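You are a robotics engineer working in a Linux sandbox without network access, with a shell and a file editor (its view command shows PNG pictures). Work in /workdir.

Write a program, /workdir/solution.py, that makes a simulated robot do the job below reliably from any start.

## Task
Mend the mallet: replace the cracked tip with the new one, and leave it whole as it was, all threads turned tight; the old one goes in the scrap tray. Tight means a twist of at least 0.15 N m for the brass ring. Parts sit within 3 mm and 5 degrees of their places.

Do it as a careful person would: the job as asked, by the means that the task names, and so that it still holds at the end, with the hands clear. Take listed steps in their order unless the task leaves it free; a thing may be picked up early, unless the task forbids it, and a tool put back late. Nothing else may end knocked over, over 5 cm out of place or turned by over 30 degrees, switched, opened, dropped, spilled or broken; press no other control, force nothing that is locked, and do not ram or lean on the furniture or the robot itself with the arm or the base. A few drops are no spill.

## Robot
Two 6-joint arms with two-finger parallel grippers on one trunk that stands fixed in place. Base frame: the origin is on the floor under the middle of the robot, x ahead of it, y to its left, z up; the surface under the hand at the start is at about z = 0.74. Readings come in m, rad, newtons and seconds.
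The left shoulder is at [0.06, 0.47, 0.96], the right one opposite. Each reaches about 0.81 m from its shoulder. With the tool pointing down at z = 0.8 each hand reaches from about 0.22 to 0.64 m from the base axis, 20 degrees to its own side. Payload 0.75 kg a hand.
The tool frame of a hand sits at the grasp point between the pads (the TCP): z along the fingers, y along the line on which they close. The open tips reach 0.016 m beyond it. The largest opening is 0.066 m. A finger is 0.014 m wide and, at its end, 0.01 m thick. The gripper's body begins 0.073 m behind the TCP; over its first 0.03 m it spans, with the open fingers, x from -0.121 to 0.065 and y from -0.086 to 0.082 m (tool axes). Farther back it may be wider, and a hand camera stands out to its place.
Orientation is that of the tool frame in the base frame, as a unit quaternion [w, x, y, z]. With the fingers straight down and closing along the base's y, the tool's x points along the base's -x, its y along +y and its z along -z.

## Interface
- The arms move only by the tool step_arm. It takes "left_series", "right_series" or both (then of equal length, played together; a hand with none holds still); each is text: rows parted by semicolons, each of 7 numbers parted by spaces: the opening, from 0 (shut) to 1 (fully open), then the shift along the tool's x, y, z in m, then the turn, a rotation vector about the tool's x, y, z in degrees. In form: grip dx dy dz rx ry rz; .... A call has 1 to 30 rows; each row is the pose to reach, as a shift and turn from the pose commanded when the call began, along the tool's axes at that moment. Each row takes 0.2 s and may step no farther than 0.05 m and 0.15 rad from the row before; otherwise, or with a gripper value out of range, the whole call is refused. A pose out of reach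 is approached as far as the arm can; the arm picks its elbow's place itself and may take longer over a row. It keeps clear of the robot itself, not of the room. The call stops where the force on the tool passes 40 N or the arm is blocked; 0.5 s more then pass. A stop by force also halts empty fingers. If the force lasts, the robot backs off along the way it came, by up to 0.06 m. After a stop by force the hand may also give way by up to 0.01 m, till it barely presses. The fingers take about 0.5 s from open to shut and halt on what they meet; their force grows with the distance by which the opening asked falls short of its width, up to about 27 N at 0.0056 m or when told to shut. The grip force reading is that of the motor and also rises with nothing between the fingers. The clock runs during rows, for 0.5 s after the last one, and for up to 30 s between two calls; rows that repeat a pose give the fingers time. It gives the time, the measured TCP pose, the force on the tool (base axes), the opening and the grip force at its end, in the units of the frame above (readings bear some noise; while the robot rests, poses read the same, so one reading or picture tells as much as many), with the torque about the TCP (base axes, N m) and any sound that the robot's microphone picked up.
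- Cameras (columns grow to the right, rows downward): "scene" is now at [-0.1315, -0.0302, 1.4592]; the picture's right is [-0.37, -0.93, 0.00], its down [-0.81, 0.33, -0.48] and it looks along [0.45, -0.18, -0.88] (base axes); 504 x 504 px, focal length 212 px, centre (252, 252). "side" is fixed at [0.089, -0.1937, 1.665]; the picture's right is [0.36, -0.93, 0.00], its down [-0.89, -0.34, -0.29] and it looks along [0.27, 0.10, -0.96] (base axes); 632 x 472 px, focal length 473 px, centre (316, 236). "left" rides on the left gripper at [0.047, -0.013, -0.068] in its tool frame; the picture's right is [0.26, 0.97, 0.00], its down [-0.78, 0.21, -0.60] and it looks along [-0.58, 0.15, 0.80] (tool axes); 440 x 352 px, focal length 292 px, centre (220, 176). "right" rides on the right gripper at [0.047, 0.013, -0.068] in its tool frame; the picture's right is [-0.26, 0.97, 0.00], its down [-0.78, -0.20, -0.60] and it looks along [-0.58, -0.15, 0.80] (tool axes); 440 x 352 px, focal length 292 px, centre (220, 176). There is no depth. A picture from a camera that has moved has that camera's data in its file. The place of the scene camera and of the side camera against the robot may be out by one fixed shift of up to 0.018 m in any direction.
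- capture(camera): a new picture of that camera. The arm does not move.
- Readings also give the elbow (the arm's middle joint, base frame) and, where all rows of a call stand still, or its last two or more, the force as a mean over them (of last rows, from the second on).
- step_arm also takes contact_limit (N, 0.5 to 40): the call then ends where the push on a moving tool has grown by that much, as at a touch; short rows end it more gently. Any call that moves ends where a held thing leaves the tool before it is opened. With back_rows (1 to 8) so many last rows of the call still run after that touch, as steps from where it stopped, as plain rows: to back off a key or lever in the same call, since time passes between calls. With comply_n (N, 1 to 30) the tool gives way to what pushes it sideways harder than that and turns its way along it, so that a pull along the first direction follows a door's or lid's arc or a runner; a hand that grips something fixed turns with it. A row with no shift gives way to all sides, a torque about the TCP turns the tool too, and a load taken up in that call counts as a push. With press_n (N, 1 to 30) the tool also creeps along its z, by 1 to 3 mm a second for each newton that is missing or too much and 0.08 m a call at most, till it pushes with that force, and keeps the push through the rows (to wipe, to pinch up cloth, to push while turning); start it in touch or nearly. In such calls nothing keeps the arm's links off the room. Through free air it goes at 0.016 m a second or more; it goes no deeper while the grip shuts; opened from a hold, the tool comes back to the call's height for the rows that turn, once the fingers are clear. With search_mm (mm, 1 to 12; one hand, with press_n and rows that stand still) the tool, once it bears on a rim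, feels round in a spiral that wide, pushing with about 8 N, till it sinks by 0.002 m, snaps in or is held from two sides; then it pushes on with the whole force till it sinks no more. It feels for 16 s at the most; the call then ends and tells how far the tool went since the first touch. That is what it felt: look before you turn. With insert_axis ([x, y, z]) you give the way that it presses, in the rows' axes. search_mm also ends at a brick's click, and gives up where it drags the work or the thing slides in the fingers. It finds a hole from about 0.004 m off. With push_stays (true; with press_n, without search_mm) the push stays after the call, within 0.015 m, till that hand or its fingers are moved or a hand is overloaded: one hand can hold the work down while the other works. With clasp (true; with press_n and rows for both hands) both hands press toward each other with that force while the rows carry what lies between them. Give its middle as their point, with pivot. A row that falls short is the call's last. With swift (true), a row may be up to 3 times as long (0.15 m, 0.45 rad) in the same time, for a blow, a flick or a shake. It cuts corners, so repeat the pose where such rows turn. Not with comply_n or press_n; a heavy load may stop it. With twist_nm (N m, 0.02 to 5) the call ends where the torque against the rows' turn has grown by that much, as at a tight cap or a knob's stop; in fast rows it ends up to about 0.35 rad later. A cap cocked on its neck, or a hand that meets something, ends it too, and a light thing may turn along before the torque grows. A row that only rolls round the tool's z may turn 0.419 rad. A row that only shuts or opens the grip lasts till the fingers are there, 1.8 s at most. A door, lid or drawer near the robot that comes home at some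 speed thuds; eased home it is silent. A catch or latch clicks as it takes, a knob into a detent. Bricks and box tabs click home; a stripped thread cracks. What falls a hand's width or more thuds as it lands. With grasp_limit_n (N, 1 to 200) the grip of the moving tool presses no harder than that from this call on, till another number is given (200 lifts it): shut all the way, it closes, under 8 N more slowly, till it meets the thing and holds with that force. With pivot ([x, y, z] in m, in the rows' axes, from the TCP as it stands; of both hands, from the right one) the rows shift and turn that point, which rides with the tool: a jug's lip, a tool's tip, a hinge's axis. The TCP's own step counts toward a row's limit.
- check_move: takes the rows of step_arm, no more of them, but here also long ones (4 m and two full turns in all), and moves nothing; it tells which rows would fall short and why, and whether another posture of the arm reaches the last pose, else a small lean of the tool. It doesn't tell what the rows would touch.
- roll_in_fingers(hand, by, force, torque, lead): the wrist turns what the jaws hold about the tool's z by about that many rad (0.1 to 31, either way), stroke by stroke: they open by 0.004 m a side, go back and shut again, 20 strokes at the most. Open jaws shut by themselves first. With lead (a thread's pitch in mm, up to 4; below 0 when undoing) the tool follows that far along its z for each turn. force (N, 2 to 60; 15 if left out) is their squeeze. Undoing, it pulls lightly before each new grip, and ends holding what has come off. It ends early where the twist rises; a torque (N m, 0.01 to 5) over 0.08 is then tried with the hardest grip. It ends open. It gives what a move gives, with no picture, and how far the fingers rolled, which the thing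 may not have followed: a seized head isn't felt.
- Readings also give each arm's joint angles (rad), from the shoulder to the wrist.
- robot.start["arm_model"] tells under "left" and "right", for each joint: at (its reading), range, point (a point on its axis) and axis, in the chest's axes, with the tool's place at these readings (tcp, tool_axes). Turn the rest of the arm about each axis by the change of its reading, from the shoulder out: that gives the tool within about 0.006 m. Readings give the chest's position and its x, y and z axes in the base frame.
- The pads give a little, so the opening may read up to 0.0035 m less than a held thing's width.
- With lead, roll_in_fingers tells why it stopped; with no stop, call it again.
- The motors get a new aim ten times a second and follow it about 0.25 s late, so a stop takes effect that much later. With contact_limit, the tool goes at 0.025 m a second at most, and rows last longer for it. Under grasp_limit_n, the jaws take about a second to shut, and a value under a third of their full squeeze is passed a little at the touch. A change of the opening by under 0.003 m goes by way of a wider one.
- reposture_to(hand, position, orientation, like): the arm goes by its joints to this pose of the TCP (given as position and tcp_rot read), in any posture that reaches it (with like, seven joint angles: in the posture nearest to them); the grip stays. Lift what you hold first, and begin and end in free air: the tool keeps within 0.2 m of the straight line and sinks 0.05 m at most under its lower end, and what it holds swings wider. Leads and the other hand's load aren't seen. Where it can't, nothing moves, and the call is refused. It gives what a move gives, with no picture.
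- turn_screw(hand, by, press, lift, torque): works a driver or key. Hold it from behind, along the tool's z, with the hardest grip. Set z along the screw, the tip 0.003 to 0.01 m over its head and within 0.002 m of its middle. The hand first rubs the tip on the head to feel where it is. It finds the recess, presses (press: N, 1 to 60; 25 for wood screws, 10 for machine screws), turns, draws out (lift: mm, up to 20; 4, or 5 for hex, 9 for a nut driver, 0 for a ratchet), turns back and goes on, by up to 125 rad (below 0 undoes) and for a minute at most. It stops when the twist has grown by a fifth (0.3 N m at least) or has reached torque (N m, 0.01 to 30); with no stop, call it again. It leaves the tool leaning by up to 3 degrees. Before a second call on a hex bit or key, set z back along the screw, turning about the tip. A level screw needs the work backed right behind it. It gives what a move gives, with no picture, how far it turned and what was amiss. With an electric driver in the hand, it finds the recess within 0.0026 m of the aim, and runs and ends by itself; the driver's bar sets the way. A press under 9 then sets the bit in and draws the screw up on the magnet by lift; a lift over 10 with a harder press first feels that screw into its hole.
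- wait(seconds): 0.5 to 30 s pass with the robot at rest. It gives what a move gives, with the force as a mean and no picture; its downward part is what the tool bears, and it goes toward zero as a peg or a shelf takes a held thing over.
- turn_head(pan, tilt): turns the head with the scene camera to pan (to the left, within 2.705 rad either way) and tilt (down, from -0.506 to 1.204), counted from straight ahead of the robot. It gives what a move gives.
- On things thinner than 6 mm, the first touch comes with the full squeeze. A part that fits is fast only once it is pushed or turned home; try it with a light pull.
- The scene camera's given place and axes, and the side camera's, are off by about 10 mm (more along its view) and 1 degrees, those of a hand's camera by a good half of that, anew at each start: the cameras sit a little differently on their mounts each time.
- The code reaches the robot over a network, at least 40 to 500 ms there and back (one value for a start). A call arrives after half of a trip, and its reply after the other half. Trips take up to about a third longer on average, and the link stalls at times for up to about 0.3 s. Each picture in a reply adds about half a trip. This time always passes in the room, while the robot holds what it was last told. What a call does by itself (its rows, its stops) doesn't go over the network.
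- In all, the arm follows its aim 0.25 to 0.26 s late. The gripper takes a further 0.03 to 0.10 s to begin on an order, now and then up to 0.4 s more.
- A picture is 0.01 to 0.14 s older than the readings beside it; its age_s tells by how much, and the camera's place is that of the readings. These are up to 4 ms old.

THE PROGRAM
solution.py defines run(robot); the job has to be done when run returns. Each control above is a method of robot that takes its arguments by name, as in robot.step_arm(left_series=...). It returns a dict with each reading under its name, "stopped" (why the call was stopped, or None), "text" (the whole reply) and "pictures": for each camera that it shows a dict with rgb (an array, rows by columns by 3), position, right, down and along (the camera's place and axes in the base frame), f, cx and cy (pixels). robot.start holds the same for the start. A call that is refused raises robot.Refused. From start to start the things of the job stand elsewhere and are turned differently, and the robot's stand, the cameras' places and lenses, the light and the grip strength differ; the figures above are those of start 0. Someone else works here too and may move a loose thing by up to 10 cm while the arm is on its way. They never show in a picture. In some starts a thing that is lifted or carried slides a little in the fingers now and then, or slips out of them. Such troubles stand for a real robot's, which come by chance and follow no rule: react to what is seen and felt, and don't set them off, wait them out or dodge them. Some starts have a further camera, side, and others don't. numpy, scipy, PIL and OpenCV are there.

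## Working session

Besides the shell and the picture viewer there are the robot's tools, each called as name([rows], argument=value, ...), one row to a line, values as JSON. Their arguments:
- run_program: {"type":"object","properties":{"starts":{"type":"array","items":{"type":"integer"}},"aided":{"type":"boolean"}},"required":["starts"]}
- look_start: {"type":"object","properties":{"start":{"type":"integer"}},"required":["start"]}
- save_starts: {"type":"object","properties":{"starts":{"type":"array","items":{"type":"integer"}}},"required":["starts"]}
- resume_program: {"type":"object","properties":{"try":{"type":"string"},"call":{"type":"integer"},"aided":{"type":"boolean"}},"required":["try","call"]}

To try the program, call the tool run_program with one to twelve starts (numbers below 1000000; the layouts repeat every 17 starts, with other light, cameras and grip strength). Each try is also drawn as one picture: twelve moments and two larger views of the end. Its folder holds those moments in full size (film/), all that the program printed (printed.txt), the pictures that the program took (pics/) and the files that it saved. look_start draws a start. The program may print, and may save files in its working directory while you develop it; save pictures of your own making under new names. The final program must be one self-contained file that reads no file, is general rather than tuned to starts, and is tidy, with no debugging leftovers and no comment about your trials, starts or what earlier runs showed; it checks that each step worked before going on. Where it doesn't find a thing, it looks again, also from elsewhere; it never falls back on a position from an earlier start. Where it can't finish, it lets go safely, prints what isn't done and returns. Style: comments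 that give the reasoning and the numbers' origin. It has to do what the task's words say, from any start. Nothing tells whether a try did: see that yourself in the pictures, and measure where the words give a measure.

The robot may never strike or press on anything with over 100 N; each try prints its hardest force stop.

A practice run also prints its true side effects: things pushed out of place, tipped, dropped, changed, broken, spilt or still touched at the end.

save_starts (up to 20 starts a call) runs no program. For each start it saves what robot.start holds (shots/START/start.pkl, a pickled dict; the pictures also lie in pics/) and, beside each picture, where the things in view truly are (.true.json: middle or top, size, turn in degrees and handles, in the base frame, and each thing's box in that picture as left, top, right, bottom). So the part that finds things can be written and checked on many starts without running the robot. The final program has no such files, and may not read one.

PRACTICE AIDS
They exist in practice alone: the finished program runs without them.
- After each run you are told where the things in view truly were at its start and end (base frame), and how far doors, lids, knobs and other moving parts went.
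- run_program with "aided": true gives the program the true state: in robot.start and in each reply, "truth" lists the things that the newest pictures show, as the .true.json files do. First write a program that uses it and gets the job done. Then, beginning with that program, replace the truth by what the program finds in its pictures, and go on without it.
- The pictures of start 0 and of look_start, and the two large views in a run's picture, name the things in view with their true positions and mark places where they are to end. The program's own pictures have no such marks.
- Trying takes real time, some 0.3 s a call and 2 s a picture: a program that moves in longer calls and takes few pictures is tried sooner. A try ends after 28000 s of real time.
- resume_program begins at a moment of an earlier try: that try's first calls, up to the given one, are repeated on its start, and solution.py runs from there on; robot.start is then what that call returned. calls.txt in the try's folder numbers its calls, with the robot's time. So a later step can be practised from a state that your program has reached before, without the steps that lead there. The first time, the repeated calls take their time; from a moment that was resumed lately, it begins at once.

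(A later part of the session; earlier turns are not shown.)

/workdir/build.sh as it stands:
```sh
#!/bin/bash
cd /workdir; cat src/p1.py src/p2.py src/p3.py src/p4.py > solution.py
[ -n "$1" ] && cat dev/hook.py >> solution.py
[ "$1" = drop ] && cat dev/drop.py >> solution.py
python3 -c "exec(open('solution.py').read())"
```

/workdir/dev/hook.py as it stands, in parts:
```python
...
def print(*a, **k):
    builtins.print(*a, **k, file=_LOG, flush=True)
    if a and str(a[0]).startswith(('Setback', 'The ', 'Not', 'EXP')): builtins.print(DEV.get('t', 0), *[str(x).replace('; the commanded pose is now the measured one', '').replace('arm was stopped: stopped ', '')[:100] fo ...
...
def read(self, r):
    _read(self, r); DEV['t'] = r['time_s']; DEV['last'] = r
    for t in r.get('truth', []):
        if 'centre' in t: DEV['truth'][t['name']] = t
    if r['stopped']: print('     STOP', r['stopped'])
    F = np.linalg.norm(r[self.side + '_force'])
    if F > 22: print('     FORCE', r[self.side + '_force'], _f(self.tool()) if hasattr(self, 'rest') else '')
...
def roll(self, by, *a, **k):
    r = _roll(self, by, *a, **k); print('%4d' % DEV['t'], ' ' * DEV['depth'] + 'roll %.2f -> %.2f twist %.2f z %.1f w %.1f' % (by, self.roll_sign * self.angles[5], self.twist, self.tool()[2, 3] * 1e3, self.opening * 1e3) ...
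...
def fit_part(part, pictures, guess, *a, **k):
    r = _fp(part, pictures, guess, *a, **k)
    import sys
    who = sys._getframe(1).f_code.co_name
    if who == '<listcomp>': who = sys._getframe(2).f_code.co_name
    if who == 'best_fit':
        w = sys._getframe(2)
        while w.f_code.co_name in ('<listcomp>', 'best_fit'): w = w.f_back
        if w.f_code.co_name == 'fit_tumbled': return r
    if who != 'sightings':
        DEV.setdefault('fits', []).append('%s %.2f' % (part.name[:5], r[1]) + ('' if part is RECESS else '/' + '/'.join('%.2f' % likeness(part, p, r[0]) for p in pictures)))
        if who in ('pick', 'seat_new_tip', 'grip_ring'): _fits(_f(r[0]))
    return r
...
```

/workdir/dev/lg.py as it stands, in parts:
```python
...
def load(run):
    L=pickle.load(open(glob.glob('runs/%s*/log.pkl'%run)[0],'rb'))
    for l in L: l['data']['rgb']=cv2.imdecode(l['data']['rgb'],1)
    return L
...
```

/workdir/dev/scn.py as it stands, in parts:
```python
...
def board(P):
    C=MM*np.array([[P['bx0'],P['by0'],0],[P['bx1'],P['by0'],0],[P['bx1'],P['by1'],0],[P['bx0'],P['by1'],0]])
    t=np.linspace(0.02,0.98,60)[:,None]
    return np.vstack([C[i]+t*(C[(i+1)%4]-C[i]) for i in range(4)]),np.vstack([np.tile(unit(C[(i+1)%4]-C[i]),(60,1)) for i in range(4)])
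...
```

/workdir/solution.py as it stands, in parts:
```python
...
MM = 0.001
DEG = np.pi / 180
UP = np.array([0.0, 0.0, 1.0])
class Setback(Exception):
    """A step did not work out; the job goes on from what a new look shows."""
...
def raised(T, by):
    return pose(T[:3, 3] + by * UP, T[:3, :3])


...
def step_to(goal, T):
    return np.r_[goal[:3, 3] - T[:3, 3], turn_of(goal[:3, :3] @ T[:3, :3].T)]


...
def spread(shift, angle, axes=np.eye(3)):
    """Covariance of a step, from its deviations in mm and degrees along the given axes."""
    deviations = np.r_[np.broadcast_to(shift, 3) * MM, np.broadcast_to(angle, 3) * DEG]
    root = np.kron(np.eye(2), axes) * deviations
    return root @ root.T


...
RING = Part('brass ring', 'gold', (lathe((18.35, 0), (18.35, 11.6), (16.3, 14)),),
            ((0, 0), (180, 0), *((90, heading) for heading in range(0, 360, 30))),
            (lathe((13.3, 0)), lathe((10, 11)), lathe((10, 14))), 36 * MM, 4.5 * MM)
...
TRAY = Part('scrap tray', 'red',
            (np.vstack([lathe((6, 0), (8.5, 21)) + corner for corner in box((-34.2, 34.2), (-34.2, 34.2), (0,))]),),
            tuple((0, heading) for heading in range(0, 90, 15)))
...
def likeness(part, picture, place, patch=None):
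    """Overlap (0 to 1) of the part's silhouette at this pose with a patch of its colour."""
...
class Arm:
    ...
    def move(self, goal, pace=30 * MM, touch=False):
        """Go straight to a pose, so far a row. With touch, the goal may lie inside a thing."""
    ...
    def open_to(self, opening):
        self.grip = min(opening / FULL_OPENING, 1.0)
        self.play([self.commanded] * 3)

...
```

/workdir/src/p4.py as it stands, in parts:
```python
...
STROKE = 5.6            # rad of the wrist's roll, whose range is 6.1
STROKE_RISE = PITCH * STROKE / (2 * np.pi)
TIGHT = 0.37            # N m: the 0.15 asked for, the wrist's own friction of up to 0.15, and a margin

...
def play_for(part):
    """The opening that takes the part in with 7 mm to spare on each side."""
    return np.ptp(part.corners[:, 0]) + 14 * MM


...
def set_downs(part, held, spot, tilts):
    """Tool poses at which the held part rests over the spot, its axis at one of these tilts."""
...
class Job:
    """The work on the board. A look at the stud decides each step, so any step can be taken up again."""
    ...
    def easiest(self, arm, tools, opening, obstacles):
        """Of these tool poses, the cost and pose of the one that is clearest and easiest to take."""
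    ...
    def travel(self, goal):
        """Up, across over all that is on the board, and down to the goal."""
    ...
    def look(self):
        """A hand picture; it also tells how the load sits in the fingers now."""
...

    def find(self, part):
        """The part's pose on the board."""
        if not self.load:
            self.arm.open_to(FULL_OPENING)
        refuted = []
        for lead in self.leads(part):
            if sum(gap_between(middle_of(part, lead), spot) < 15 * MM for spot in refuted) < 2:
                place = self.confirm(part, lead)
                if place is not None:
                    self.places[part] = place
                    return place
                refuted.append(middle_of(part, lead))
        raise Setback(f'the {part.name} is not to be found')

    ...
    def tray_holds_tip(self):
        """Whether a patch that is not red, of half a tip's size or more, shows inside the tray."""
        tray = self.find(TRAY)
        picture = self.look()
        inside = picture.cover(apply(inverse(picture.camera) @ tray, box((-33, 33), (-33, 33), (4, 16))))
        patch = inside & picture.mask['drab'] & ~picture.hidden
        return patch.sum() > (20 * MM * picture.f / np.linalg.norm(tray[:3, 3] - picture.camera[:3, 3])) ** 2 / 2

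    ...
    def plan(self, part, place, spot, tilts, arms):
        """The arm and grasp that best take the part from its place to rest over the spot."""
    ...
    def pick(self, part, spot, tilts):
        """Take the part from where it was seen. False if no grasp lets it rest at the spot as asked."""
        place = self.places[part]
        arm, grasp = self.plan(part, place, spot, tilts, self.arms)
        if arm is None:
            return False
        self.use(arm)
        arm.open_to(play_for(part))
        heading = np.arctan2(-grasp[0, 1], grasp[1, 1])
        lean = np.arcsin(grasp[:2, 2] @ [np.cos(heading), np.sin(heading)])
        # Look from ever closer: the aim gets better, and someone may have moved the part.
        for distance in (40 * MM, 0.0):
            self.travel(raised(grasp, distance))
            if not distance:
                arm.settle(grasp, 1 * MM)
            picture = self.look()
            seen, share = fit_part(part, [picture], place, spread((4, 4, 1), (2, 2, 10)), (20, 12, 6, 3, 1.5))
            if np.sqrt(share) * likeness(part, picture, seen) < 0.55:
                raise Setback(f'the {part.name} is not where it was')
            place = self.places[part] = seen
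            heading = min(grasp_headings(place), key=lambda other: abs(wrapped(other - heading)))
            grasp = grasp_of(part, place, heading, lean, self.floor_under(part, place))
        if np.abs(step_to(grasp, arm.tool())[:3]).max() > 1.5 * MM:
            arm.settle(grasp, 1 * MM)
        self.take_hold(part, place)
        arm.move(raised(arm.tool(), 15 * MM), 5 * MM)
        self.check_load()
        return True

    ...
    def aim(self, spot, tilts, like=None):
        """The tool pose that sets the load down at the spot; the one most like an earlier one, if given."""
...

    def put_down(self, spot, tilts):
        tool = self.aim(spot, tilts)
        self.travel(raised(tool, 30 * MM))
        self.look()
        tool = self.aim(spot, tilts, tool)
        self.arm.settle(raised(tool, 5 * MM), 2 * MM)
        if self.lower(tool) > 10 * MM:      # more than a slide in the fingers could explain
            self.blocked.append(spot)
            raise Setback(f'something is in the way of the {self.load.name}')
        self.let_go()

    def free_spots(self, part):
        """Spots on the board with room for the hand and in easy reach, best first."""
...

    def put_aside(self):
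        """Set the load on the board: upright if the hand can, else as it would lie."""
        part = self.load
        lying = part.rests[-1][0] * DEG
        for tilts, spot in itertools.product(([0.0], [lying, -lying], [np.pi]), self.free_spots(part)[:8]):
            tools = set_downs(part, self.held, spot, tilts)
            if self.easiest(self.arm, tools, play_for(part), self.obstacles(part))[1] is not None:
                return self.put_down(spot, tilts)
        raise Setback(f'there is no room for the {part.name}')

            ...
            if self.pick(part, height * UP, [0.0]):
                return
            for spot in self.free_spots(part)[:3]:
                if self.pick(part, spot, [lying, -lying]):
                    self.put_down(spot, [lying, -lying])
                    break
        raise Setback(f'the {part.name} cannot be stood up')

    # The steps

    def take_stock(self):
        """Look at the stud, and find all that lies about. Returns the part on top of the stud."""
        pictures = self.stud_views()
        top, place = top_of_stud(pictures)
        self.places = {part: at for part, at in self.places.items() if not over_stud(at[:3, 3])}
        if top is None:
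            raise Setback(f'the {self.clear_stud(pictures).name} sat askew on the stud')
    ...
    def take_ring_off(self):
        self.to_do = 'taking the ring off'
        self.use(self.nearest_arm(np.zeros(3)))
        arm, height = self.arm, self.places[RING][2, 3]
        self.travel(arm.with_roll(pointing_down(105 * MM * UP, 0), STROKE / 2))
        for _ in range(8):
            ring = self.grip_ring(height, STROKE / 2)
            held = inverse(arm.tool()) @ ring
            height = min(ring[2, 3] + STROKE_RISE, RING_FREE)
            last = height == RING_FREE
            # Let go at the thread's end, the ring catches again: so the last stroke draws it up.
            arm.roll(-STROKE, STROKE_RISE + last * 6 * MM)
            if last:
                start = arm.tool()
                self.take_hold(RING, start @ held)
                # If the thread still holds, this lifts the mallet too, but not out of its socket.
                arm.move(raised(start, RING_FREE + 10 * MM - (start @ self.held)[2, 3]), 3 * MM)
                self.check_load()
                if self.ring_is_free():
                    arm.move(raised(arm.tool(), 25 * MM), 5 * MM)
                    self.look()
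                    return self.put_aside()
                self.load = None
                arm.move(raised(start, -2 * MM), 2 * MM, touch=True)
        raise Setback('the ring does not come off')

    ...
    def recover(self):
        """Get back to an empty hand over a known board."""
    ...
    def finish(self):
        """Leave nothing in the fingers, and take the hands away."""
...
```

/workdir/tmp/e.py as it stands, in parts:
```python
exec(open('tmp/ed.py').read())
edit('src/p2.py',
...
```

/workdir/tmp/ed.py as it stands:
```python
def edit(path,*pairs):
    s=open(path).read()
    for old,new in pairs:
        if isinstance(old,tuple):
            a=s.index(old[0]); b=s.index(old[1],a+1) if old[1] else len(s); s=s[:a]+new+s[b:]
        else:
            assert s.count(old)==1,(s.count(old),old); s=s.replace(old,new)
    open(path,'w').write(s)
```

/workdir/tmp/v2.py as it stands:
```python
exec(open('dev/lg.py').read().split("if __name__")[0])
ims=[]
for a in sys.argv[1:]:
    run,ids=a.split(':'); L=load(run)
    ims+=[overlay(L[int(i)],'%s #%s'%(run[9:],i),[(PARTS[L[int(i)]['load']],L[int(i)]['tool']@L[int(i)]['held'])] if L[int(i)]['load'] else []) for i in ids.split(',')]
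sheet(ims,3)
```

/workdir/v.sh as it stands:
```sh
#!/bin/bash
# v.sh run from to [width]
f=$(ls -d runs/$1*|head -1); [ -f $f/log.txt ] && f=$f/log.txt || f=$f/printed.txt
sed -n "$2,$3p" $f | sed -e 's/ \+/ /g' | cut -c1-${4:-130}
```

```bash
cd /workdir; grep -n "DROP\|Setback\|roll \|ring_is_free\|grip_ring\|=>" runs/023_start302/log.txt | sed -e 's/ \+/ /g' | cut -c1-250 | head -60
```

```text
7: fits brass 0.93/0.62/0.61 reces 0.47 crack 0.40/0.76/0.68 new t 0.38/0.22/0.22 => [brass ring,<-0.0 -0.1 50.0 t0>] ## brass [ 0 0 57] t0 | crack [ 0 0 65] t0 | tip [ 78 -97 12] t0 | scrap [-84 21 11] t0 | malle [87 0 29] t0 | board [0.43, -0.02] -
27: 63 grip_ring 0.0500 2.8000 -> <0.2 -0.2 50.1 t1> ## brass [ 1 0 57] t0 | crack [ 1 0 65] t0 | tip [ 78 -97 12] t0 | scrap [-84 21 11] t0 | malle [87 0 29] t0 | board [0.43, -0.02] -90.0
28: 72 roll -5.60 -> -2.79 twist 0.15 z 65.5 w 35.9
32: 94 grip_ring 0.0514 2.8000 -> <0.3 -0.6 51.5 t0> ## brass [ 1 0 58] t0 | crack [ 1 0 65] t0 | tip [ 78 -97 12] t0 | scrap [-84 21 11] t0 | malle [87 0 29] t0 | board [0.43, -0.02] -90.0
33: 103 roll -5.60 -> -2.79 twist 0.11 z 66.9 w 35.2
37: 122 grip_ring 0.0528 2.8000 -> <-0.3 -0.6 52.8 t0> ## brass [ 0 -1 60] t0 | crack [ 0 0 65] t0 | tip [ 78 -97 12] t0 | scrap [-84 21 11] t0 | malle [87 0 29] t0 | board [0.43, -0.02] -90.0
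38: 131 roll -5.60 -> -2.79 twist 0.14 z 69.8 w 35.5
42: 150 grip_ring 0.0542 2.8000 -> <0.2 -0.2 54.0 t0> ## brass [ 0 0 61] t0 | crack [ 0 0 65] t0 | tip [ 78 -97 12] t0 | scrap [-84 21 11] t0 | malle [87 0 29] t0 | board [0.43, -0.02] -90.0
43: 159 roll -5.60 -> -2.79 twist 0.10 z 72.6 w 35.8
44: 162 ring_is_free -> True 
45:DROP brass ring <-1.0 -1.3 62.9 t0>
46: 164 take_ring_off -> EXC Setback('the left arm was stopped: dropped brass ring') ## brass [ 0 0 61] t0 | crack [ 0 0 65] t0 | tip [ 78 -97 12] t0 | scrap [-84 21 11] t0 | malle [87 0 29] t0 | board [0.43, -0.02] -90.0
47:Setback: the left arm was stopped: dropped brass ring.
52: fits brass 0.94/0.66/0.68 reces 0.41 crack 0.53/0.66/0.66 new t 0.33/0.29/0.32 => [brass ring,<-0.3 0.1 54.4 t0>] ## brass [ 0 0 61] t0 | crack [ 0 0 65] t0 | tip [ 78 -97 12] t0 | scrap [-84 21 11] t0 | malle [87 0 29] t0 | board [0.43, -0.02] -
56: 195 grip_ring 0.0544 2.8000 -> <-0.3 -0.2 54.7 t0> ## brass [ 0 0 62] t1 | crack [ 1 0 66] t1 | tip [ 78 -97 12] t0 | scrap [-84 21 11] t0 | malle [87 0 31] t1 | board [0.43, -0.02] -90.0
58: 198 roll -5.60 -> 1.30 twist -0.10 z 70.2 w 0.0
59: 199 take_ring_off -> EXC Setback('the fingers closed to 0 mm, not on the brass ring') ## brass [ 2 -6 64] t7 | crack [ 3 -6 67] t7 | tip [ 77 -96 12] t0 | scrap [-86 21 11] t0 | malle [88 0 30] t7 | board [0.428, -0.031] -90.0
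60:Setback: the fingers closed to 0 mm, not on the brass ring.
66: fits brass 0.96/0.66/0.68 reces 0.34 crack 0.51/0.70/0.66 new t 0.43/0.28/0.29 => [brass ring,<0.6 0.3 54.3 t0>] ## brass [ 1 0 61] t0 | crack [ 1 0 65] t0 | tip [ 77 -96 12] t0 | scrap [-86 21 11] t0 | malle [88 1 29] t0 | board [0.428, -0.031] 
70: 231 grip_ring 0.0543 2.8000 -> <0.6 -0.3 54.5 t0> ## brass [ 1 1 62] t0 | crack [ 1 1 65] t0 | tip [ 77 -96 12] t0 | scrap [-86 21 11] t0 | malle [88 1 29] t0 | board [0.428, -0.031] -90.0
72: 234 roll -5.60 -> 1.48 twist -0.11 z 69.2 w 0.2
73: 235 take_ring_off -> EXC Setback('the fingers closed to 0 mm, not on the brass ring') ## brass [ 2 -4 62] t6 | crack [ 2 -5 66] t6 | tip [ 75 -97 12] t0 | scrap [-87 23 11] t0 | malle [88 -1 29] t6 | board [0.425, -0.038] -89.0
74:Setback: the fingers closed to 0 mm, not on the brass ring.
80: fits brass 0.84/0.66/0.68 reces 0.33 crack 0.33/0.62/0.60 new t 0.36/0.27/0.29 => [brass ring,<0.4 0.1 54.4 t0>] ## brass [ 1 1 61] t0 | crack [ 1 1 65] t0 | tip [ 75 -97 12] t0 | scrap [-87 23 11] t0 | malle [88 0 29] t0 | board [0.425, -0.038] 
84: 266 grip_ring 0.0544 2.8000 -> <0.6 -0.2 54.8 t0> ## brass [ 1 1 62] t0 | crack [ 1 1 65] t0 | tip [ 75 -97 12] t0 | scrap [-87 23 11] t0 | malle [88 0 29] t0 | board [0.425, -0.038] -89.0
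85: 276 roll -5.60 -> -2.79 twist 0.08 z 74.3 w 35.7
86: 278 ring_is_free -> True 
98: fits brass 0.28/0.16/0.17 reces 0.41 crack 0.81/0.78/0.92 new t 0.81/0.02/0.00 => [cracked tip,<0.7 0.2 52.7 t0>] ## brass [-120 -70 7] t0 | crack [ 1 2 65] t0 | tip [ 75 -97 12] t0 | scrap [-87 23 11] t0 | malle [88 0 29] t0 | board [0.425, -0.0
107:DROP cracked tip <-60.3 14.6 126.8 t0>
108: 335 confirm scrap tray <-84.1 21.2 -0.4 t1> -> EXC Setback('the left arm was stopped: dropped cracked tip') 
109: 335 find scrap tray -> EXC Setback('the left arm was stopped: dropped cracked tip') 
110: 335 scrap_old_tip -> EXC Setback('the left arm was stopped: dropped cracked tip') ## brass [-120 -70 7] t0 | crack [-101 33 16] t0 | tip [ 75 -97 12] t0 | scrap [-87 23 11] t0 | malle [88 0 29] t0 | board [0.425, -0.038] -89.0
111:Setback: the left arm was stopped: dropped cracked tip.
116: fits brass 0.26/0.15/0.17 reces 1.00 crack 0.42/0.43/0.37 new t 0.40/0.02/0.01 => [recess,<0.8 0.2 58.2 t0>] ## brass [-120 -70 7] t0 | crack [-101 33 16] t0 | tip [ 75 -97 12] t0 | scrap [-87 23 11] t0 | malle [88 0 29] t0 | board [0.425, -0.03
148:DROP new tip <75.3 -95.5 45.7 t2>
149: 396 seat_new_tip -> EXC Setback('the left arm was stopped: dropped new tip') ## brass [-120 -70 7] t0 | crack [-101 33 16] t0 | tip [ 76 -97 12] t0 | scrap [-87 23 11] t0 | malle [88 0 29] t0 | board [0.425, -0.038] -89.0
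150:Setback: the left arm was stopped: dropped new tip.
155: fits brass 0.23/0.15/0.24 reces 1.00 crack 0.50/0.64/0.79 new t 0.36/0.04/0.07 => [recess,<0.6 0.1 58.2 t0>] ## brass [-120 -70 7] t0 | crack [-101 33 16] t0 | tip [ 76 -97 12] t0 | scrap [-87 23 11] t0 | malle [88 0 29] t0 | board [0.425, -0.03
186: fits brass 0.26/0.69/0.66 reces 0.34 crack 0.74/0.01/0.00 new t 0.84/0.98/0.97 => [new tip,<-0.5 -0.5 52.1 t0>] ## brass [-120 -70 7] t0 | crack [-101 33 16] t0 | tip [ 0 0 65] t0 | scrap [-87 23 11] t0 | malle [87 0 29] t0 | board [0.425, -0.03
203:DROP brass ring <0.8 -2.0 81.9 t0>
205: 501 set_ring_on -> EXC Setback('the left arm was stopped: dropped brass ring') ## brass [ 0 1 61] t0 | crack [-101 33 16] t0 | tip [ 1 1 65] t0 | scrap [-87 23 11] t0 | malle [87 0 29] t0 | board [0.425, -0.038] -89.0
206:Setback: the left arm was stopped: dropped brass ring.
211: fits brass 0.93/0.97/0.98 reces 0.25 crack 0.48/0.00/0.00 new t 0.38/0.75/0.74 => [brass ring,<0.0 -0.2 54.4 t0>] ## brass [ 0 1 61] t0 | crack [-101 33 16] t0 | tip [ 1 1 65] t0 | scrap [-87 23 11] t0 | malle [87 0 29] t0 | board [0.425, -0.038
215: 534 grip_ring 0.0544 -2.8000 -> <-0.4 -0.1 54.6 t1> ## brass [ 0 1 62] t0 | crack [-101 33 16] t0 | tip [ 0 2 65] t0 | scrap [-87 23 11] t0 | malle [87 0 29] t0 | board [0.425, -0.038] -89.0
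216: 549 roll 5.60 -> 2.79 twist -0.17 z 65.2 w 35.8
220: 568 grip_ring 0.0530 -2.8000 -> <0.3 0.3 52.8 t0> ## brass [ 0 1 60] t0 | crack [-101 33 16] t0 | tip [ 0 2 65] t0 | scrap [-87 23 11] t0 | malle [87 0 29] t0 | board [0.425, -0.038] -89.0
221: 585 roll 5.60 -> 2.79 twist -0.12 z 63.8 w 35.9
225: 606 grip_ring 0.0517 -2.8000 -> <-0.7 0.1 52.0 t1> ## brass [ 0 1 59] t0 | crack [-101 33 16] t0 | tip [ 0 1 65] t0 | scrap [-87 23 11] t0 | malle [87 0 29] t0 | board [0.425, -0.038] -89.0
226: 620 roll 5.60 -> 2.80 twist -0.19 z 64.1 w 35.1
230: 640 grip_ring 0.0504 -2.8000 -> <0.3 0.3 50.2 t1> ## brass [ 1 2 58] t1 | crack [-101 33 16] t0 | tip [ 2 2 65] t1 | scrap [-87 23 11] t0 | malle [88 0 29] t1 | board [0.425, -0.038] -89.0
232: 647 roll 5.60 -> -0.50 twist 0.30 z 62.5 w 35.9
233: 648 roll 0.02 -> -0.50 twist -0.14 z 62.4 w 35.9
234: 649 roll 0.02 -> -0.49 twist -0.41 z 62.5 w 35.9
235: 650 roll 0.02 -> -0.48 twist -0.40 z 62.7 w 35.9
236: 651 roll 0.02 -> -0.45 twist -0.47 z 63.8 w 35.8
241: fits brass 0.91/0.98/0.98 reces 0.25 crack 0.36/0.00/0.00 new t 0.32/0.81/0.80 => [brass ring,<0.8 0.3 50.2 t0>] ## brass [ 1 1 57] t0 | crack [-101 33 16] t0 | tip [ 2 1 65] t0 | scrap [-87 23 11] t0 | malle [88 0 29] t0 | board [0.425, -0.038]
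```

```bash
cd /workdir; grep -n "DROP\|Setback\|roll \|ring_is_free\|grip_ring\|=>" runs/021_start101/log.txt | sed -e 's/ \+/ /g' | cut -c1-250 | head -40; head -5 runs/023_start302/calls.txt | cut -c1-300; ls runs/023_start302
```

```text
27: 65 grip_ring 0.0493 2.8000 -> <-0.1 -0.2 49.6 t0> ## brass [-1 0 57] t0 | crack [-1 0 65] t0 | tip [57 60 12] t0 | scrap [-55 76 11] t0 | malle [86 0 29] t0 | board [0.43, -0.02] -90.0
28: 75 roll -5.60 -> -2.79 twist 0.07 z 66.6 w 35.9
31: 94 grip_ring 0.0510 2.8000 -> <-0.5 -0.3 50.9 t0> ## brass [-1 0 59] t0 | crack [-1 0 65] t0 | tip [57 60 12] t0 | scrap [-55 76 11] t0 | malle [86 0 29] t0 | board [0.43, -0.02] -90.0
32: 104 roll -5.60 -> -2.79 twist 0.12 z 65.8 w 34.9
35: 120 grip_ring 0.0523 2.8000 -> <-0.8 -0.6 52.4 t0> ## brass [-1 -1 61] t0 | crack [-1 -1 67] t0 | tip [57 60 12] t0 | scrap [-55 76 11] t0 | malle [86 0 31] t0 | board [0.43, -0.019] -90.0
36: 130 roll -5.60 -> -2.79 twist 0.13 z 65.3 w 35.1
39: 156 grip_ring 0.0538 2.8000 -> <-0.7 -0.5 54.1 t0> ## brass [ 0 0 64] t0 | crack [ 0 0 68] t0 | tip [57 60 12] t0 | scrap [-55 76 11] t0 | malle [86 0 32] t0 | board [0.43, -0.019] -90.0
40: 165 roll -5.60 -> -2.79 twist 0.11 z 74.4 w 35.8
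41: 169 ring_is_free -> True 
148: 462 grip_ring 0.0547 -2.8000 -> <-0.5 0.4 54.5 t1> ## brass [-1 1 62] t1 | crack [-64 86 16] t0 | tip [ 0 1 65] t1 | scrap [-55 76 11] t0 | malle [86 0 29] t1 | board [0.43, -0.019] -90.0
149: 473 roll 5.60 -> 2.79 twist -0.09 z 66.1 w 35.2
152: 495 grip_ring 0.0534 -2.8000 -> <0.4 0.4 53.2 t1> ## brass [ 0 1 60] t1 | crack [-64 86 16] t0 | tip [ 0 1 65] t1 | scrap [-55 76 11] t0 | malle [86 0 29] t1 | board [0.43, -0.019] -90.0
153: 507 roll 5.60 -> 2.79 twist -0.08 z 65.6 w 34.9
156: 534 grip_ring 0.0520 -2.8000 -> <0.4 0.6 51.9 t1> ## brass [ 0 1 59] t0 | crack [-64 86 16] t0 | tip [ 0 1 65] t0 | scrap [-55 76 11] t0 | malle [87 0 29] t0 | board [0.43, -0.019] -90.0
157: 545 roll 5.60 -> 2.79 twist -0.12 z 64.6 w 35.8
160: 566 grip_ring 0.0507 -2.8000 -> <0.3 0.4 50.4 t1> ## brass [ 1 1 57] t0 | crack [-64 86 16] t0 | tip [ 1 1 65] t0 | scrap [-55 76 11] t0 | malle [87 0 29] t0 | board [0.43, -0.019] -90.0
162: 573 roll 5.60 -> -0.39 twist 0.35 z 62.8 w 35.2
163: 574 roll 0.02 -> -0.39 twist -0.10 z 62.8 w 35.2
164: 575 roll 0.02 -> -0.39 twist -0.38 z 62.7 w 35.2
165: 576 roll 0.02 -> -0.36 twist -0.42 z 62.7 w 35.2
166: 577 roll 0.02 -> -0.35 twist -0.44 z 62.7 w 34.9
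167: 578 roll 0.02 -> -0.33 twist -0.47 z 62.7 w 34.9
1 1.3 s step_arm
2 4.4 s step_arm
3 5.6 s step_arm
4 8.6 s step_arm
5 8.7 s capture
calls.txt
film
film.png
log.pkl
log.txt
pics
printed.txt
solution.py
```

```bash
cd /workdir; sed -n 52,62p runs/023_start302/log.txt | sed -e 's/ \+/ /g' | cut -c1-330; awk '$2>186 && $2<201' runs/023_start302/calls.txt; ls runs/023_start302/pics | sed -n 1,200p | tr '\n' ' ' | cut -c1-1500; grep -l "closed to 0" runs/*/log.txt
```

```text
 fits brass 0.94/0.66/0.68 reces 0.41 crack 0.53/0.66/0.66 new t 0.33/0.29/0.32 => [brass ring,<-0.3 0.1 54.4 t0>] ## brass [ 0 0 61] t0 | crack [ 0 0 65] t0 | tip [ 78 -97 12] t0 | scrap [-84 21 11] t0 | malle [87 0 29] t0 | board [0.43, -0.02] -90.0
 187 look#15 <0.1 -0.0 78.8 t180> 0.99 [ 0.2 0.7 -0.4] [0.0 0.0 0.1] 
 fits brass 0.94/0.67 <-0.3 -0.2 54.7 t0>
 193 settle <-0.3 -0.2 68.7 t180> [ 0.2 0.5 -0.5] 7s bias [0.3 0.3 0.3]
 195 grip_ring 0.0544 2.8000 -> <-0.3 -0.2 54.7 t0> ## brass [ 0 0 62] t1 | crack [ 1 0 66] t1 | tip [ 78 -97 12] t0 | scrap [-84 21 11] t0 | malle [87 0 31] t1 | board [0.43, -0.02] -90.0
 STOP stopped in row 13 (left hand): the held thing left the tool; the commanded pose is now the measured one
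 198 roll -5.60 -> 1.30 twist -0.10 z 70.2 w 0.0
 199 take_ring_off -> EXC Setback('the fingers closed to 0 mm, not on the brass ring') ## brass [ 2 -6 64] t7 | crack [ 3 -6 67] t7 | tip [ 77 -96 12] t0 | scrap [-86 21 11] t0 | malle [88 0 30] t7 | board [0.428, -0.031] -90.0
Setback: the fingers closed to 0 mm, not on the brass ring.
 206 look#16 <-19.9 -4.3 140.4 t180> 0.51 [-0.4 0.4 0.1] [-0.0 0.0 0.0] UNTIED
 206 look#17 <-31.0 -1.3 140.3 t180> 0.97 [-11.1 3.0 -0.1] [ 0.1 0.0 -0.5] 
89 187.0 s step_arm
90 187.1 s capture
91 188.8 s step_arm
92 190.0 s step_arm
93 191.2 s step_arm
94 192.4 s step_arm
95 193.6 s step_arm
96 195.2 s step_arm
97 198.3 s step_arm
98 199.5 s step_arm
99 200.9 s step_arm
000_left.json 000_left.png 000_right.json 000_right.png 000_scene.json 000_scene.png 000_side.json 000_side.png 006_scene.json 006_scene.png 011_left.json 011_left.png 013_left.json 013_left.png 014_left.json 014_left.png 017_left.json 017_left.png 020_left.json 020_left.png 023_left.json 023_left.png 026_left.json 026_left.png 029_left.json 029_left.png 033_left.json 033_left.png 035_left.json 035_left.png 041_left.json 041_left.png 052_left.json 052_left.png 069_left.json 069_left.png 082_left.json 082_left.png 094_left.json 094_left.png 101_left.json 101_left.png 105_left.json 105_left.png 107_left.json 107_left.png 112_left.json 112_left.png 125_left.json 125_left.png 126_left.json 126_left.png 130_left.json 130_left.png 132_left.json 132_left.png 138_left.json 138_left.png 147_left.json 147_left.png 148_left.json 148_left.png 151_left.json 151_left.png 154_left.json 154_left.png 158_left.json 158_left.png 172_left.json 172_left.png 175_left.json 175_left.png 179_left.json 179_left.png 189_left.json 189_left.png 191_left.json 191_left.png 195_left.json 195_left.png 199_left.json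 199_left.png 214_left.json 214_left.png 217_left.json 217_left.png 220_left.json 220_left.png 224_left.json 224_left.png 226_left.json 226_left.png 229_left.json 229_left.png 231_left.json 231_left.png 232_left.json 232_left.png 236_left.json 236_left.png 238_left.json 238_left.png 242_left.json 242_left.png 248_left.json 248_left.png 258_left.json 258_left.png 261_left.json 261_left.png 264_left.
runs/023_start302/log.txt
```

```bash
cd /workdir; cp -r src tmp/src_023; cat > tmp/e1.py <<'EOF'
exec(open('tmp/ed.py').read())
edit('src/p4.py',
# one look that checks a known place
("""    def find(self, part):
        \"\"\"The part's pose on the board.\"\"\"
""", """    def still_there(self, part):
        \"\"\"Whether a look from here shows the part at its known place, which it then corrects.\"\"\"
        picture = self.look()
        seen, share = fit_part(part, [picture], self.places[part], spread((4, 4, 1), (2, 2, 10)), (20, 12, 6, 3, 1.5))
        there = np.sqrt(share) * likeness(part, picture, seen) > 0.55
        if there:
            self.places[part] = seen
        return there

    def find(self, part):
        \"\"\"The part's pose on the board.\"\"\"
"""),
(("""            picture = self.look()
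            seen, share = fit_part(part, [picture], place, spread""", "            heading = min(grasp_headings"),
"""            if not self.still_there(part):
                raise Setback(f'the {part.name} is not where it was')
            place = self.places[part]
"""),
("""        self.find(TRAY)
        self.put_down(spot(), tilts)
""", """        self.travel(raised(self.aim(spot(), tilts), 45 * MM))
        if not self.still_there(TRAY):
            self.find(TRAY)
        self.put_down(spot(), tilts)
"""),
("""    def put_down(self, spot, tilts):
        tool = self.aim(spot, tilts)
""", """    def put_down(self, spot, tilts, like=None):
        tool = self.aim(spot, tilts, like)
"""),
(("    def put_aside(self):", "    # The steps"), '''    def put_aside(self, bound_for=None):
        """Set the load on the board: upright if the hand can, else as it would lie.

        With bound_for, only so that a new grasp can take it from there to stand over that spot.
        """
        part, lying = self.load, self.load.rests[-1][0] * DEG
        spots, obstacles = self.free_spots(part)[:24:3], self.obstacles(part)
        for tilts, spot in itertools.product(([0.0], [lying, -lying], [np.pi]), spots):
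            tools = set_downs(part, self.held, spot, tilts)
            while (tool := self.easiest(self.arm, tools, play_for(part), obstacles)[1]) is not None:
                if bound_for is None or self.plan(part, tool @ self.held, bound_for, [0.0], self.arms)[0]:
                    return self.put_down(spot, tilts, tool)
                tools = [other for other in tools if np.linalg.norm(step_to(other, tool)[3:]) > 20 * DEG]
        raise Setback(f'there is no room for the {part.name}')

    def fetch_upright(self, part, height):
        """Pick the part up so that it can be set upright on the stud; lay it anew first if need be."""
        lying = part.rests[-1][0] * DEG
        for _ in range(3):
            self.find(part)
            if self.pick(part, height * UP, [0.0]):
                return
            if any(self.pick(part, spot, [lying, -lying]) for spot in self.free_spots(part)[:9:3]):
                self.put_aside(bound_for=height * UP)
        raise Setback(f'the {part.name} cannot be stood up')

'''),
("""            # Let go at the thread's end, the ring catches again: so the last stroke draws it up.
            arm.roll(-STROKE, STROKE_RISE + last * 6 * MM)
""", """            # Left at the thread's end, the ring catches again: so the last stroke draws it up.
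            if last and PRELIFT:
                arm.move(raised(arm.tool(), PRELIFT), 2 * MM, touch=True)
            arm.roll(-STROKE, STROKE_RISE + last * (6 * MM - PRELIFT))
"""),
("TIGHT = 0.37", "PRELIFT = 4 * MM\nTIGHT = 0.37"),
)
edit('dev/hook.py', ("if who in ('pick', ", "if who in ('still_there', "))
EOF
python3 tmp/e1.py
cat > dev/exp_top.py <<'EOF'

# ==== dev: ring at the thread's top
_free = Job.ring_is_free
def ring_is_free(self):
    r = _free(self)
    if r:
        self.arm.open_to(play_for(RING)); self.load = None
        raise Setback('came off')
    return r
Job.ring_is_free = ring_is_free
def _run(robot):
    global PRELIFT
    job = Job(robot)
    for k in range(9):
        PRELIFT = (4 * MM, 0.0)[k % 2]
        try:
            job.recover(); job.take_stock(); z = job.places[RING][2, 3]; job.take_ring_off()
        except Setback as e:
            print('EXP', PRELIFT, '%.1f' % (z * 1e3), e)
    job.finish()
EOF
./build.sh dev; cat dev/exp_top.py >> solution.py; python3 -c "exec(open('solution.py').read())"; python3 --version
```

```text
Python 3.13.15
```

run_program(starts=[302,101,5,12], aided=true)

```text
start 302: the program ran to its end; ended at 354 s after 196 calls; force stops 0; side effects: none; picture: runs/024_start302/film.png
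truly, at the start (base frame, m): tip middle [0.313, -0.058, 0.76], turned -85.0 degrees; brass ring middle [0.41, 0.02, 0.805], turned -90.0 degrees; cracked tip middle [0.41, 0.02, 0.813], turned -90.0 degrees; scrap tray top [0.431, 0.104, 0.752], turned -22.0 degrees; scrap tray middle [0.431, 0.104, 0.759], turned -22.0 degrees; mallet middle [0.41, -0.067, 0.777], turned -90.0 degrees; mallet work board middle [0.43, -0.02, 0.765], turned -90.0 degrees
truly, at the end (base frame, m): tip middle [0.313, -0.058, 0.76], turned -85.0 degrees; brass ring middle [0.411, 0.019, 0.818], turned 112.0 degrees; cracked tip middle [0.41, 0.019, 0.813], turned -85.0 degrees; scrap tray top [0.431, 0.104, 0.752], turned -22.0 degrees; folded yellow t-shirt middle [0.42, -0.505, 0.771], turned -89.0 degrees; folded yellow t-shirt middle [0.43, -0.501, 0.75], turned -91.0 degrees; black two-by-four brick middle [0.42, 0.579, 0.746], turned -88.0 degrees; black two-by-four brick middle [0.324, 0.612, 0.746], turned -90.0 degrees; black two-by-four brick middle [0.374, 0.614, 0.746], turned 88.0 degrees; black two-by-four brick middle [0.426, 0.645, 0.746], turned 86.0 degrees; black two-by-six brick middle [0.324, 0.688, 0.746], turned 92.0 degrees; black two-by-six brick middle [0.374, 0.691, 0.746], turned -91.0 degrees; scrap tray middle [0.431, 0.104, 0.759], turned -22.0 degrees
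174.0 EXP 0.004 50.1 came off
196.4 EXP 0.0 50.1 the brass ring is not where it was
215.1 EXP 0.004 50.1 the brass ring is not where it was
236.8 EXP 0.0 50.1 the brass ring is not where it was
260.6 EXP 0.004 50.1 the brass ring is not where it was
289.5 EXP 0.0 50.1 the brass ring is not where it was
309.5 EXP 0.004 50.1 the brass ring is not where it was
322.2 EXP 0.0 50.1 what is on the stud cannot be told
347.8 EXP 0.004 50.1 the brass ring is not where it was

start 101: the program ran to its end; ended at 527 s after 248 calls; force stops 4, the hardest at 48 N; side effects: none; picture: runs/024_start101/film.png
truly, at the start (base frame, m): tip middle [0.47, -0.037, 0.76], turned 42.0 degrees; brass ring middle [0.41, 0.02, 0.805], turned -90.0 degrees; cracked tip middle [0.41, 0.02, 0.813], turned -90.0 degrees; scrap tray top [0.486, 0.075, 0.752], turned 93.0 degrees; mallet middle [0.41, -0.067, 0.777], turned -90.0 degrees; mallet work board middle [0.43, -0.02, 0.765], turned -90.0 degrees; scrap tray middle [0.486, 0.075, 0.759], turned 93.0 degrees; mallet leaflet middle [0.752, -0.059, 0.873], turned -93.0 degrees
truly, at the end (base frame, m): tip middle [0.492, -0.069, 0.76], turned 39.0 degrees; brass ring middle [0.407, 0.09, 0.755], turned 104.0 degrees; cracked tip middle [0.435, -0.012, 0.813], turned -85.0 degrees; scrap tray top [0.508, 0.045, 0.752], turned 92.0 degrees; folded yellow t-shirt middle [0.42, -0.505, 0.771], turned -89.0 degrees; folded yellow t-shirt middle [0.43, -0.5, 0.75], turned -91.0 degrees; black two-by-four brick middle [0.42, 0.579, 0.746], turned -88.0 degrees; black two-by-four brick middle [0.323, 0.612, 0.746], turned -90.0 degrees; black two-by-four brick middle [0.374, 0.614, 0.746], turned 88.0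 degrees; black two-by-four brick middle [0.425, 0.645, 0.746], turned 86.0 degrees; black two-by-six brick middle [0.324, 0.688, 0.746], turned 92.0 degrees
177.2 EXP 0.004 49.3 came off
218.3 EXP 0.0 53.9 the fingers closed to 0 mm, not on the brass ring
269.4 EXP 0.004 53.8 came off
324.9 EXP 0.0 53.8 the brass ring sat askew on the stud
356.5 EXP 0.004 4.0 the left in row 4 (left hand): the force on the tool passed its limit at 40 N (the readings are from
398.1 EXP 0.0 4.0 the left in row 4 (left hand): the force on the tool passed its limit at 42 N (the readings are from
439.6 EXP 0.004 4.0 the left in row 4 (left hand): the force on the tool passed its limit at 42 N (the readings are from
476.0 EXP 0.0 4.0 the ring is not where it was
517.7 EXP 0.004 4.0 the left in row 4 (left hand): the force on the tool passed its limit at 48 N (the readings are from

start 5: the program ran to its end; ended at 489 s after 227 calls; force stops 7, the hardest at 47 N; side effects: none; picture: runs/024_start5/film.png
truly, at the start (base frame, m): tip middle [0.458, -0.025, 0.76], turned -27.0 degrees; brass ring middle [0.41, 0.02, 0.805], turned -90.0 degrees; cracked tip middle [0.41, 0.02, 0.813], turned -90.0 degrees; scrap tray top [0.322, -0.035, 0.752], turned 6.0 degrees; scrap tray middle [0.322, -0.035, 0.759], turned 6.0 degrees; mallet middle [0.41, -0.067, 0.777], turned -90.0 degrees; mallet work board middle [0.43, -0.02, 0.765], turned -90.0 degrees
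truly, at the end (base frame, m): tip middle [0.467, -0.034, 0.76], turned -29.0 degrees; brass ring middle [0.412, 0.11, 0.755], turned 162.0 degrees; cracked tip middle [0.42, 0.012, 0.813], turned -90.0 degrees; scrap tray top [0.331, -0.041, 0.752], turned 5.0 degrees; folded yellow t-shirt middle [0.42, -0.505, 0.771], turned -89.0 degrees; folded yellow t-shirt middle [0.43, -0.501, 0.75], turned -91.0 degrees; black two-by-four brick middle [0.42, 0.579, 0.746], turned -88.0 degrees; black two-by-four brick middle [0.324, 0.612, 0.746], turned -90.0 degrees; black two-by-four brick middle [0.374, 0.614, 0.746], turned 88.0 degrees; black two-by-four brick middle [0.426, 0.645, 0.746], turned 86.0 degrees; black two-by-six brick middle [0.324, 0.688, 0.746], turned 92.0 degrees; black two-by-six brick middle [0.374, 0.691, 0.746], turned -91.0 degrees
169.2 EXP 0.004 50.0 came off
217.6 EXP 0.0 50.0 the brass ring sat askew on the stud
248.4 EXP 0.004 4.0 the left in row 4 (left hand): the force on the tool passed its limit at 40 N (the readings are from
287.4 EXP 0.0 4.0 the left in row 4 (left hand): the force on the tool passed its limit at 40 N (the readings are from
324.7 EXP 0.004 4.0 the left in row 3 (left hand): the force on the tool passed its limit at 47 N (the readings are from
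362.3 EXP 0.0 4.0 the left in row 4 (left hand): the force on the tool passed its limit at 42 N (the readings are from
401.6 EXP 0.004 4.0 the left in row 4 (left hand): the force on the tool passed its limit at 42 N (the readings are from
440.6 EXP 0.0 4.0 the left in row 4 (left hand): the force on the tool passed its limit at 40 N (the readings are from
478.9 EXP 0.004 4.0 the left in row 4 (left hand): the force on the tool passed its limit at 40 N (the readings are from

start 12: the program ran to its end; ended at 509 s after 257 calls; force stops 3, the hardest at 49 N; side effects: none; picture: runs/024_start12/film.png
truly, at the start (base frame, m): tip middle [0.277, -0.103, 0.76], turned 81.0 degrees; brass ring middle [0.36, -0.13, 0.805], turned -90.0 degrees; cracked tip middle [0.36, -0.13, 0.813], turned -90.0 degrees; scrap tray top [0.34, -0.02, 0.752], turned -90.0 degrees; scrap tray middle [0.34, -0.02, 0.759], turned -90.0 degrees; mallet middle [0.36, -0.217, 0.777], turned -90.0 degrees; mallet work board middle [0.38, -0.17, 0.765], turned -90.0 degrees; mallet leaflet middle [0.699, -0.266, 0.873], turned -103.0 degrees; folded yellow t-shirt middle [0.37, -0.655, 0.771], turned -89.0 degrees; folded yellow t-shirt middle [0.38, -0.651, 0.75], turned -91.0 degrees
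truly, at the end (base frame, m): tip middle [0.259, -0.121, 0.76], turned 83.0 degrees; brass ring middle [0.428, -0.145, 0.755], turned 71.0 degrees; cracked tip middle [0.338, -0.151, 0.813], turned -53.0 degrees; scrap tray top [0.32, -0.036, 0.752], turned -88.0 degrees; black two-by-four brick middle [0.37, 0.429, 0.746], turned -88.0 degrees; black two-by-four brick middle [0.324, 0.464, 0.746], turned 88.0 degrees; black two-by-four brick middle [0.274, 0.462, 0.746], turned -90.0 degrees; black two-by-four brick middle [0.376, 0.495, 0.746], turned 86.0 degrees; mallet middle [0.342, -0.237, 0.777], turned -87.0 degrees; black two-by-six brick middle [0.324, 0.541, 0.746], turned -91.0 degrees; black two-by-six brick middle [0.274, 0.538, 0.746], turned 92.0 degrees; yellow two-by-two brick middle [0.373, 0.553, 0.746], turned 95.0 degrees; mallet work board middle [0.36, -0.189, 0.765], turned -87.0 degrees; folded yellow t-shirt middle [0.37, -0.655, 0.771], turned -89.0 degrees; folded yellow t-shirt middle [0.38, -0.651, 0.75], turned -91.0 degrees; white base plate middle [0.33, 0.679, 0.742], turned -88.0 degrees
195.0 EXP 0.004 49.6 came off
232.2 EXP 0.0 53.9 the fingers closed to 0 mm, not on the brass ring
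275.1 EXP 0.004 53.7 came off
314.3 EXP 0.0 53.9 the fingers closed to 0 mm, not on the brass ring
360.3 EXP 0.004 53.6 came off
409.9 EXP 0.0 53.6 the brass ring sat askew on the stud
435.9 EXP 0.004 4.8 the right in row 3 (right hand): the force on the tool passed its limit at 48 N (the readings are fr
468.3 EXP 0.0 4.8 the right in row 4 (right hand): the force on the tool passed its limit at 40 N (the readings are fr
501.3 EXP 0.004 4.8 the right in row 3 (right hand): the force on the tool passed its limit at 49 N (the readings are fr
```

```bash
cd /workdir; grep -n "came off" runs/024_start302/log.txt | head -2; ./v.sh 024_start302 44 85 260
```

```text
45: 174 take_ring_off -> EXC Setback('came off')    ## brass [ 1  1 70] t16 | crack [ 1  0 65] t0 | tip [ 78 -97  12] t0 | scrap [-84  21  11] t0 | malle [87  0 29] t0 | board [0.43, -0.02] -90.0
46:EXP 0.004 50.1 came off
 172 ring_is_free -> True 
 174 take_ring_off -> EXC Setback('came off') ## brass [ 1 1 70] t16 | crack [ 1 0 65] t0 | tip [ 78 -97 12] t0 | scrap [-84 21 11] t0 | malle [87 0 29] t0 | board [0.43, -0.02] -90.0
EXP 0.004 50.1 came off
 182 look#12 <-4.7 -17.4 141.2 t180> 0.99 [-0.5 1.0 0.5] [0.1 0.0 0.1] 
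 182 recover -> None 
 185 look#13 <0.8 0.9 108.8 t180> 0.99 [ 0.1 -0.1 0.3] [-0.0 -0.0 -0.0] 
 190 look#14 <-1.0 -0.0 105.5 t180> 0.91 [ 0.1 -0.1 -0.1] [0.0 0.0 0.0] 
 fits brass 0.44/0.74/0.76 reces 0.34 crack 0.35/0.48/0.45 new t 0.27/0.50/0.52 => [None,None] ## brass [ 1 1 70] t16 | crack [ 1 0 65] t0 | tip [ 78 -97 12] t0 | scrap [-84 21 11] t0 | malle [87 0 29] t0 | board [0.43, -0.02] -90.0
 fits tumbled brass ring (0 0 68) [0.6209,<2.1 2.1 64.0 t19>]
 190 plan brass ring <2.1 2.1 64.0 t19> (-120 -70 0) [0.0000,1.7453,-1.7453,3.1416] [left,right] -> [left,<-0.1 0.4 78.2 t172>] 
 196 look#15 <-0.3 -0.6 116.3 t172> 0.91 [-0.1 0.8 0.1] [ 0.1 0.0 -0.0] 
 fits brass 0.50/0.77 <2.8 2.7 63.7 t20>
 196 pick brass ring (-120 -70 0) [0.0000,1.7453,-1.7453,3.1416] -> EXC Setback('the brass ring is not where it was') ## brass [ 1 1 70] t16 | crack [ 1 0 65] t0 | tip [ 78 -97 12] t0 | scrap [-84 21 11] t0 | malle [87 0 29] t0 | board [0.43, -0.02] -90.0
 196 clear_stud [pic,pic] -> EXC Setback('the brass ring is not where it was') 
EXP 0.0 50.1 the brass ring is not where it was
 200 look#16 <-19.8 -3.2 140.7 t180> 0.92 [-0.9 0.7 -0.1] [ 0.1 0.1 -0.0] 
 200 recover -> None 
 204 look#17 <-0.4 0.4 107.2 t180> 0.91 [-0.2 0.0 -0.0] [0.0 0.0 0.0] 
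 209 look#18 <-0.1 0.9 108.2 t180> 1.00 [-0.3 0.4 0.2] [0.0 0.0 0.0] 
 fits brass 0.26/0.66/0.67 reces 0.33 crack 0.34/0.44/0.47 new t 0.33/0.50/0.47 => [None,None] ## brass [ 1 1 70] t16 | crack [ 1 0 65] t0 | tip [ 78 -97 12] t0 | scrap [-84 21 11] t0 | malle [87 0 29] t0 | board [0.43, -0.02] -90.0
 fits tumbled brass ring (0 0 68) [0.6023,<2.2 2.2 63.6 t19>]
 209 plan brass ring <2.2 2.2 63.6 t19> (-120 -70 0) [0.0000,1.7453,-1.7453,3.1416] [left,right] -> [left,<0.8 -0.6 78.3 t172>] 
 215 look#19 <1.8 -0.5 116.0 t172> 1.00 [0.2 0.2 0.0] [-0.0 -0.0 0.0] 
 fits brass 0.44/0.75 <2.4 2.7 63.7 t19>
 215 pick brass ring (-120 -70 0) [0.0000,1.7453,-1.7453,3.1416] -> EXC Setback('the brass ring is not where it was') ## brass [ 1 1 70] t16 | crack [ 1 0 65] t0 | tip [ 78 -97 12] t0 | scrap [-84 21 11] t0 | malle [87 0 29] t0 | board [0.43, -0.02] -90.0
 215 clear_stud [pic,pic] -> EXC Setback('the brass ring is not where it was') 
EXP 0.004 50.1 the brass ring is not where it was
 219 look#20 <-4.3 -20.4 141.3 t180> 1.00 [-0.0 -0.1 -0.2] [ 0.0 -0.0 -0.0] 
 219 recover -> None 
 223 look#21 <0.4 1.0 106.2 t180> 0.99 [-0.1 -0.0 0.2] [-0.0 0.0 0.0] 
 228 look#22 <-0.7 0.9 106.7 t180> 0.92 [0.6 0.1 0.0] [ 0.1 -0.0 -0.1] 
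 fits brass 0.20/0.73/0.70 reces 0.30 crack 0.41/0.47/0.46 new t 0.23/0.50/0.52 => [None,None] ## brass [ 1 1 70] t16 | crack [ 1 0 65] t0 | tip [ 78 -97 12] t0 | scrap [-84 21 11] t0 | malle [87 0 29] t0 | board [0.43, -0.02] -90.0
 fits tumbled brass ring (0 0 68) [0.6068,<1.7 2.2 63.6 t17>]
 228 plan brass ring <1.7 2.2 63.6 t17> (-120 -70 0) [0.0000,1.7453,-1.7453,3.1416] [left,right] -> [left,<1.4 0.6 78.4 t180>] 
 233 look#23 <0.9 1.8 118.0 t180> 0.99 [-1.1 0.6 0.2] [-0.0 0.1 0.0] 
 fits brass 0.54/0.79 <1.4 2.5 63.2 t17>
 236 settle <1.1 0.9 78.0 t180> [ 0.1 0.8 -0.1] 1s bias [-0.5 -0.1 -1.1]
 236 look#24 <0.5 1.7 78.0 t180> 0.94 [-0.8 -0.0 0.1] [-0.1 0.0 0.0] 
 fits brass 0.43/0.72 <1.3 2.6 63.3 t18>
 236 pick brass ring (-120 -70 0) [0.0000,1.7453,-1.7453,3.1416] -> EXC Setback('the brass ring is not where it was') ## brass [ 1 1 70] t16 | crack [ 1 0 65] t0 | tip [ 78 -97 12] t0 | scrap [-84 21 11] t0 | malle [87 0 29] t0 | board [0.43, -0.02] -90.0
 236 clear_stud [pic,pic] -> EXC Setback('the brass ring is not where it was') 
EXP 0.0 50.1 the brass ring is not where it was
```

```bash
cd /workdir; python3 tmp/v2.py 024_start302:13,14,15,24,17,18; cat dev/lg.py | head -40
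```

```text
import pickle,sys,json,time,glob
exec(open('src/p1.py').read()+open('src/p2.py').read()+open('src/p3.py').read()+open('src/p4.py').read())
np.set_printoptions(precision=2, suppress=True, linewidth=200, floatmode='fixed')
PARTS={p.name:p for p in (NEW_TIP,OLD_TIP,RING,TRAY)}
def load(run):
    L=pickle.load(open(glob.glob('runs/%s*/log.pkl'%run)[0],'rb'))
    for l in L: l['data']['rgb']=cv2.imdecode(l['data']['rgb'],1)
    return L
def pic_of(l):
    pic=Picture(l['data']); pic.camera=l['tool']@l['mount']; pic.data=l['data']
    for F in both_fingers(FINGER,l['width']): pic.hidden|=pic.cover(apply(inverse(l['mount']),F))
    return pic
def overlay(l,label='',extra=(),sc=1,board=True):
    pic=pic_of(l); im=cv2.resize(l['data']['rgb'][...,::-1].copy(),None,fx=sc,fy=sc,interpolation=cv2.INTER_CUBIC); T=inverse(pic.camera)
    items=[(T,board_edges(pic,T)[0],(255,0,0))] if board else []
    for part,P in extra: items.append((T@P,silhouette(pic,T@P,part.solids,part.bore)[0],(255,0,255)))
    for T,pts,c in items:
        s=apply(T,pts)
        for p in pic.project(s[s[:,2]>.01]):
            if abs(p).max()<2000: cv2.circle(im,tuple(int(v) for v in (p+.5)*sc),0 if sc<2 else 1,c,-1)
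    return cv2.putText(im,label,(4,14),0,.5,(0,0,255))
def sheet(ims,cols,out='tmp/m.png'):
    ims=list(ims); ims+=[np.zeros_like(ims[0])]*(-len(ims)%cols)
    cv2.imwrite(out,np.vstack([np.hstack(ims[k:k+cols]) for k in range(0,len(ims),cols)]))
if __name__=='__main__' and len(sys.argv)>2 and sys.argv[0].endswith('lg.py'):
    L=load(sys.argv[1]); ids=[int(a) for a in sys.argv[2:]]
    sheet([overlay(L[i],'#%d'%i,[(PARTS[L[i]['load']],L[i]['tool']@L[i]['held'])] if L[i]['load'] else []) for i in ids],min(len(ids),3 if len(ids)!=4 else 2))
```

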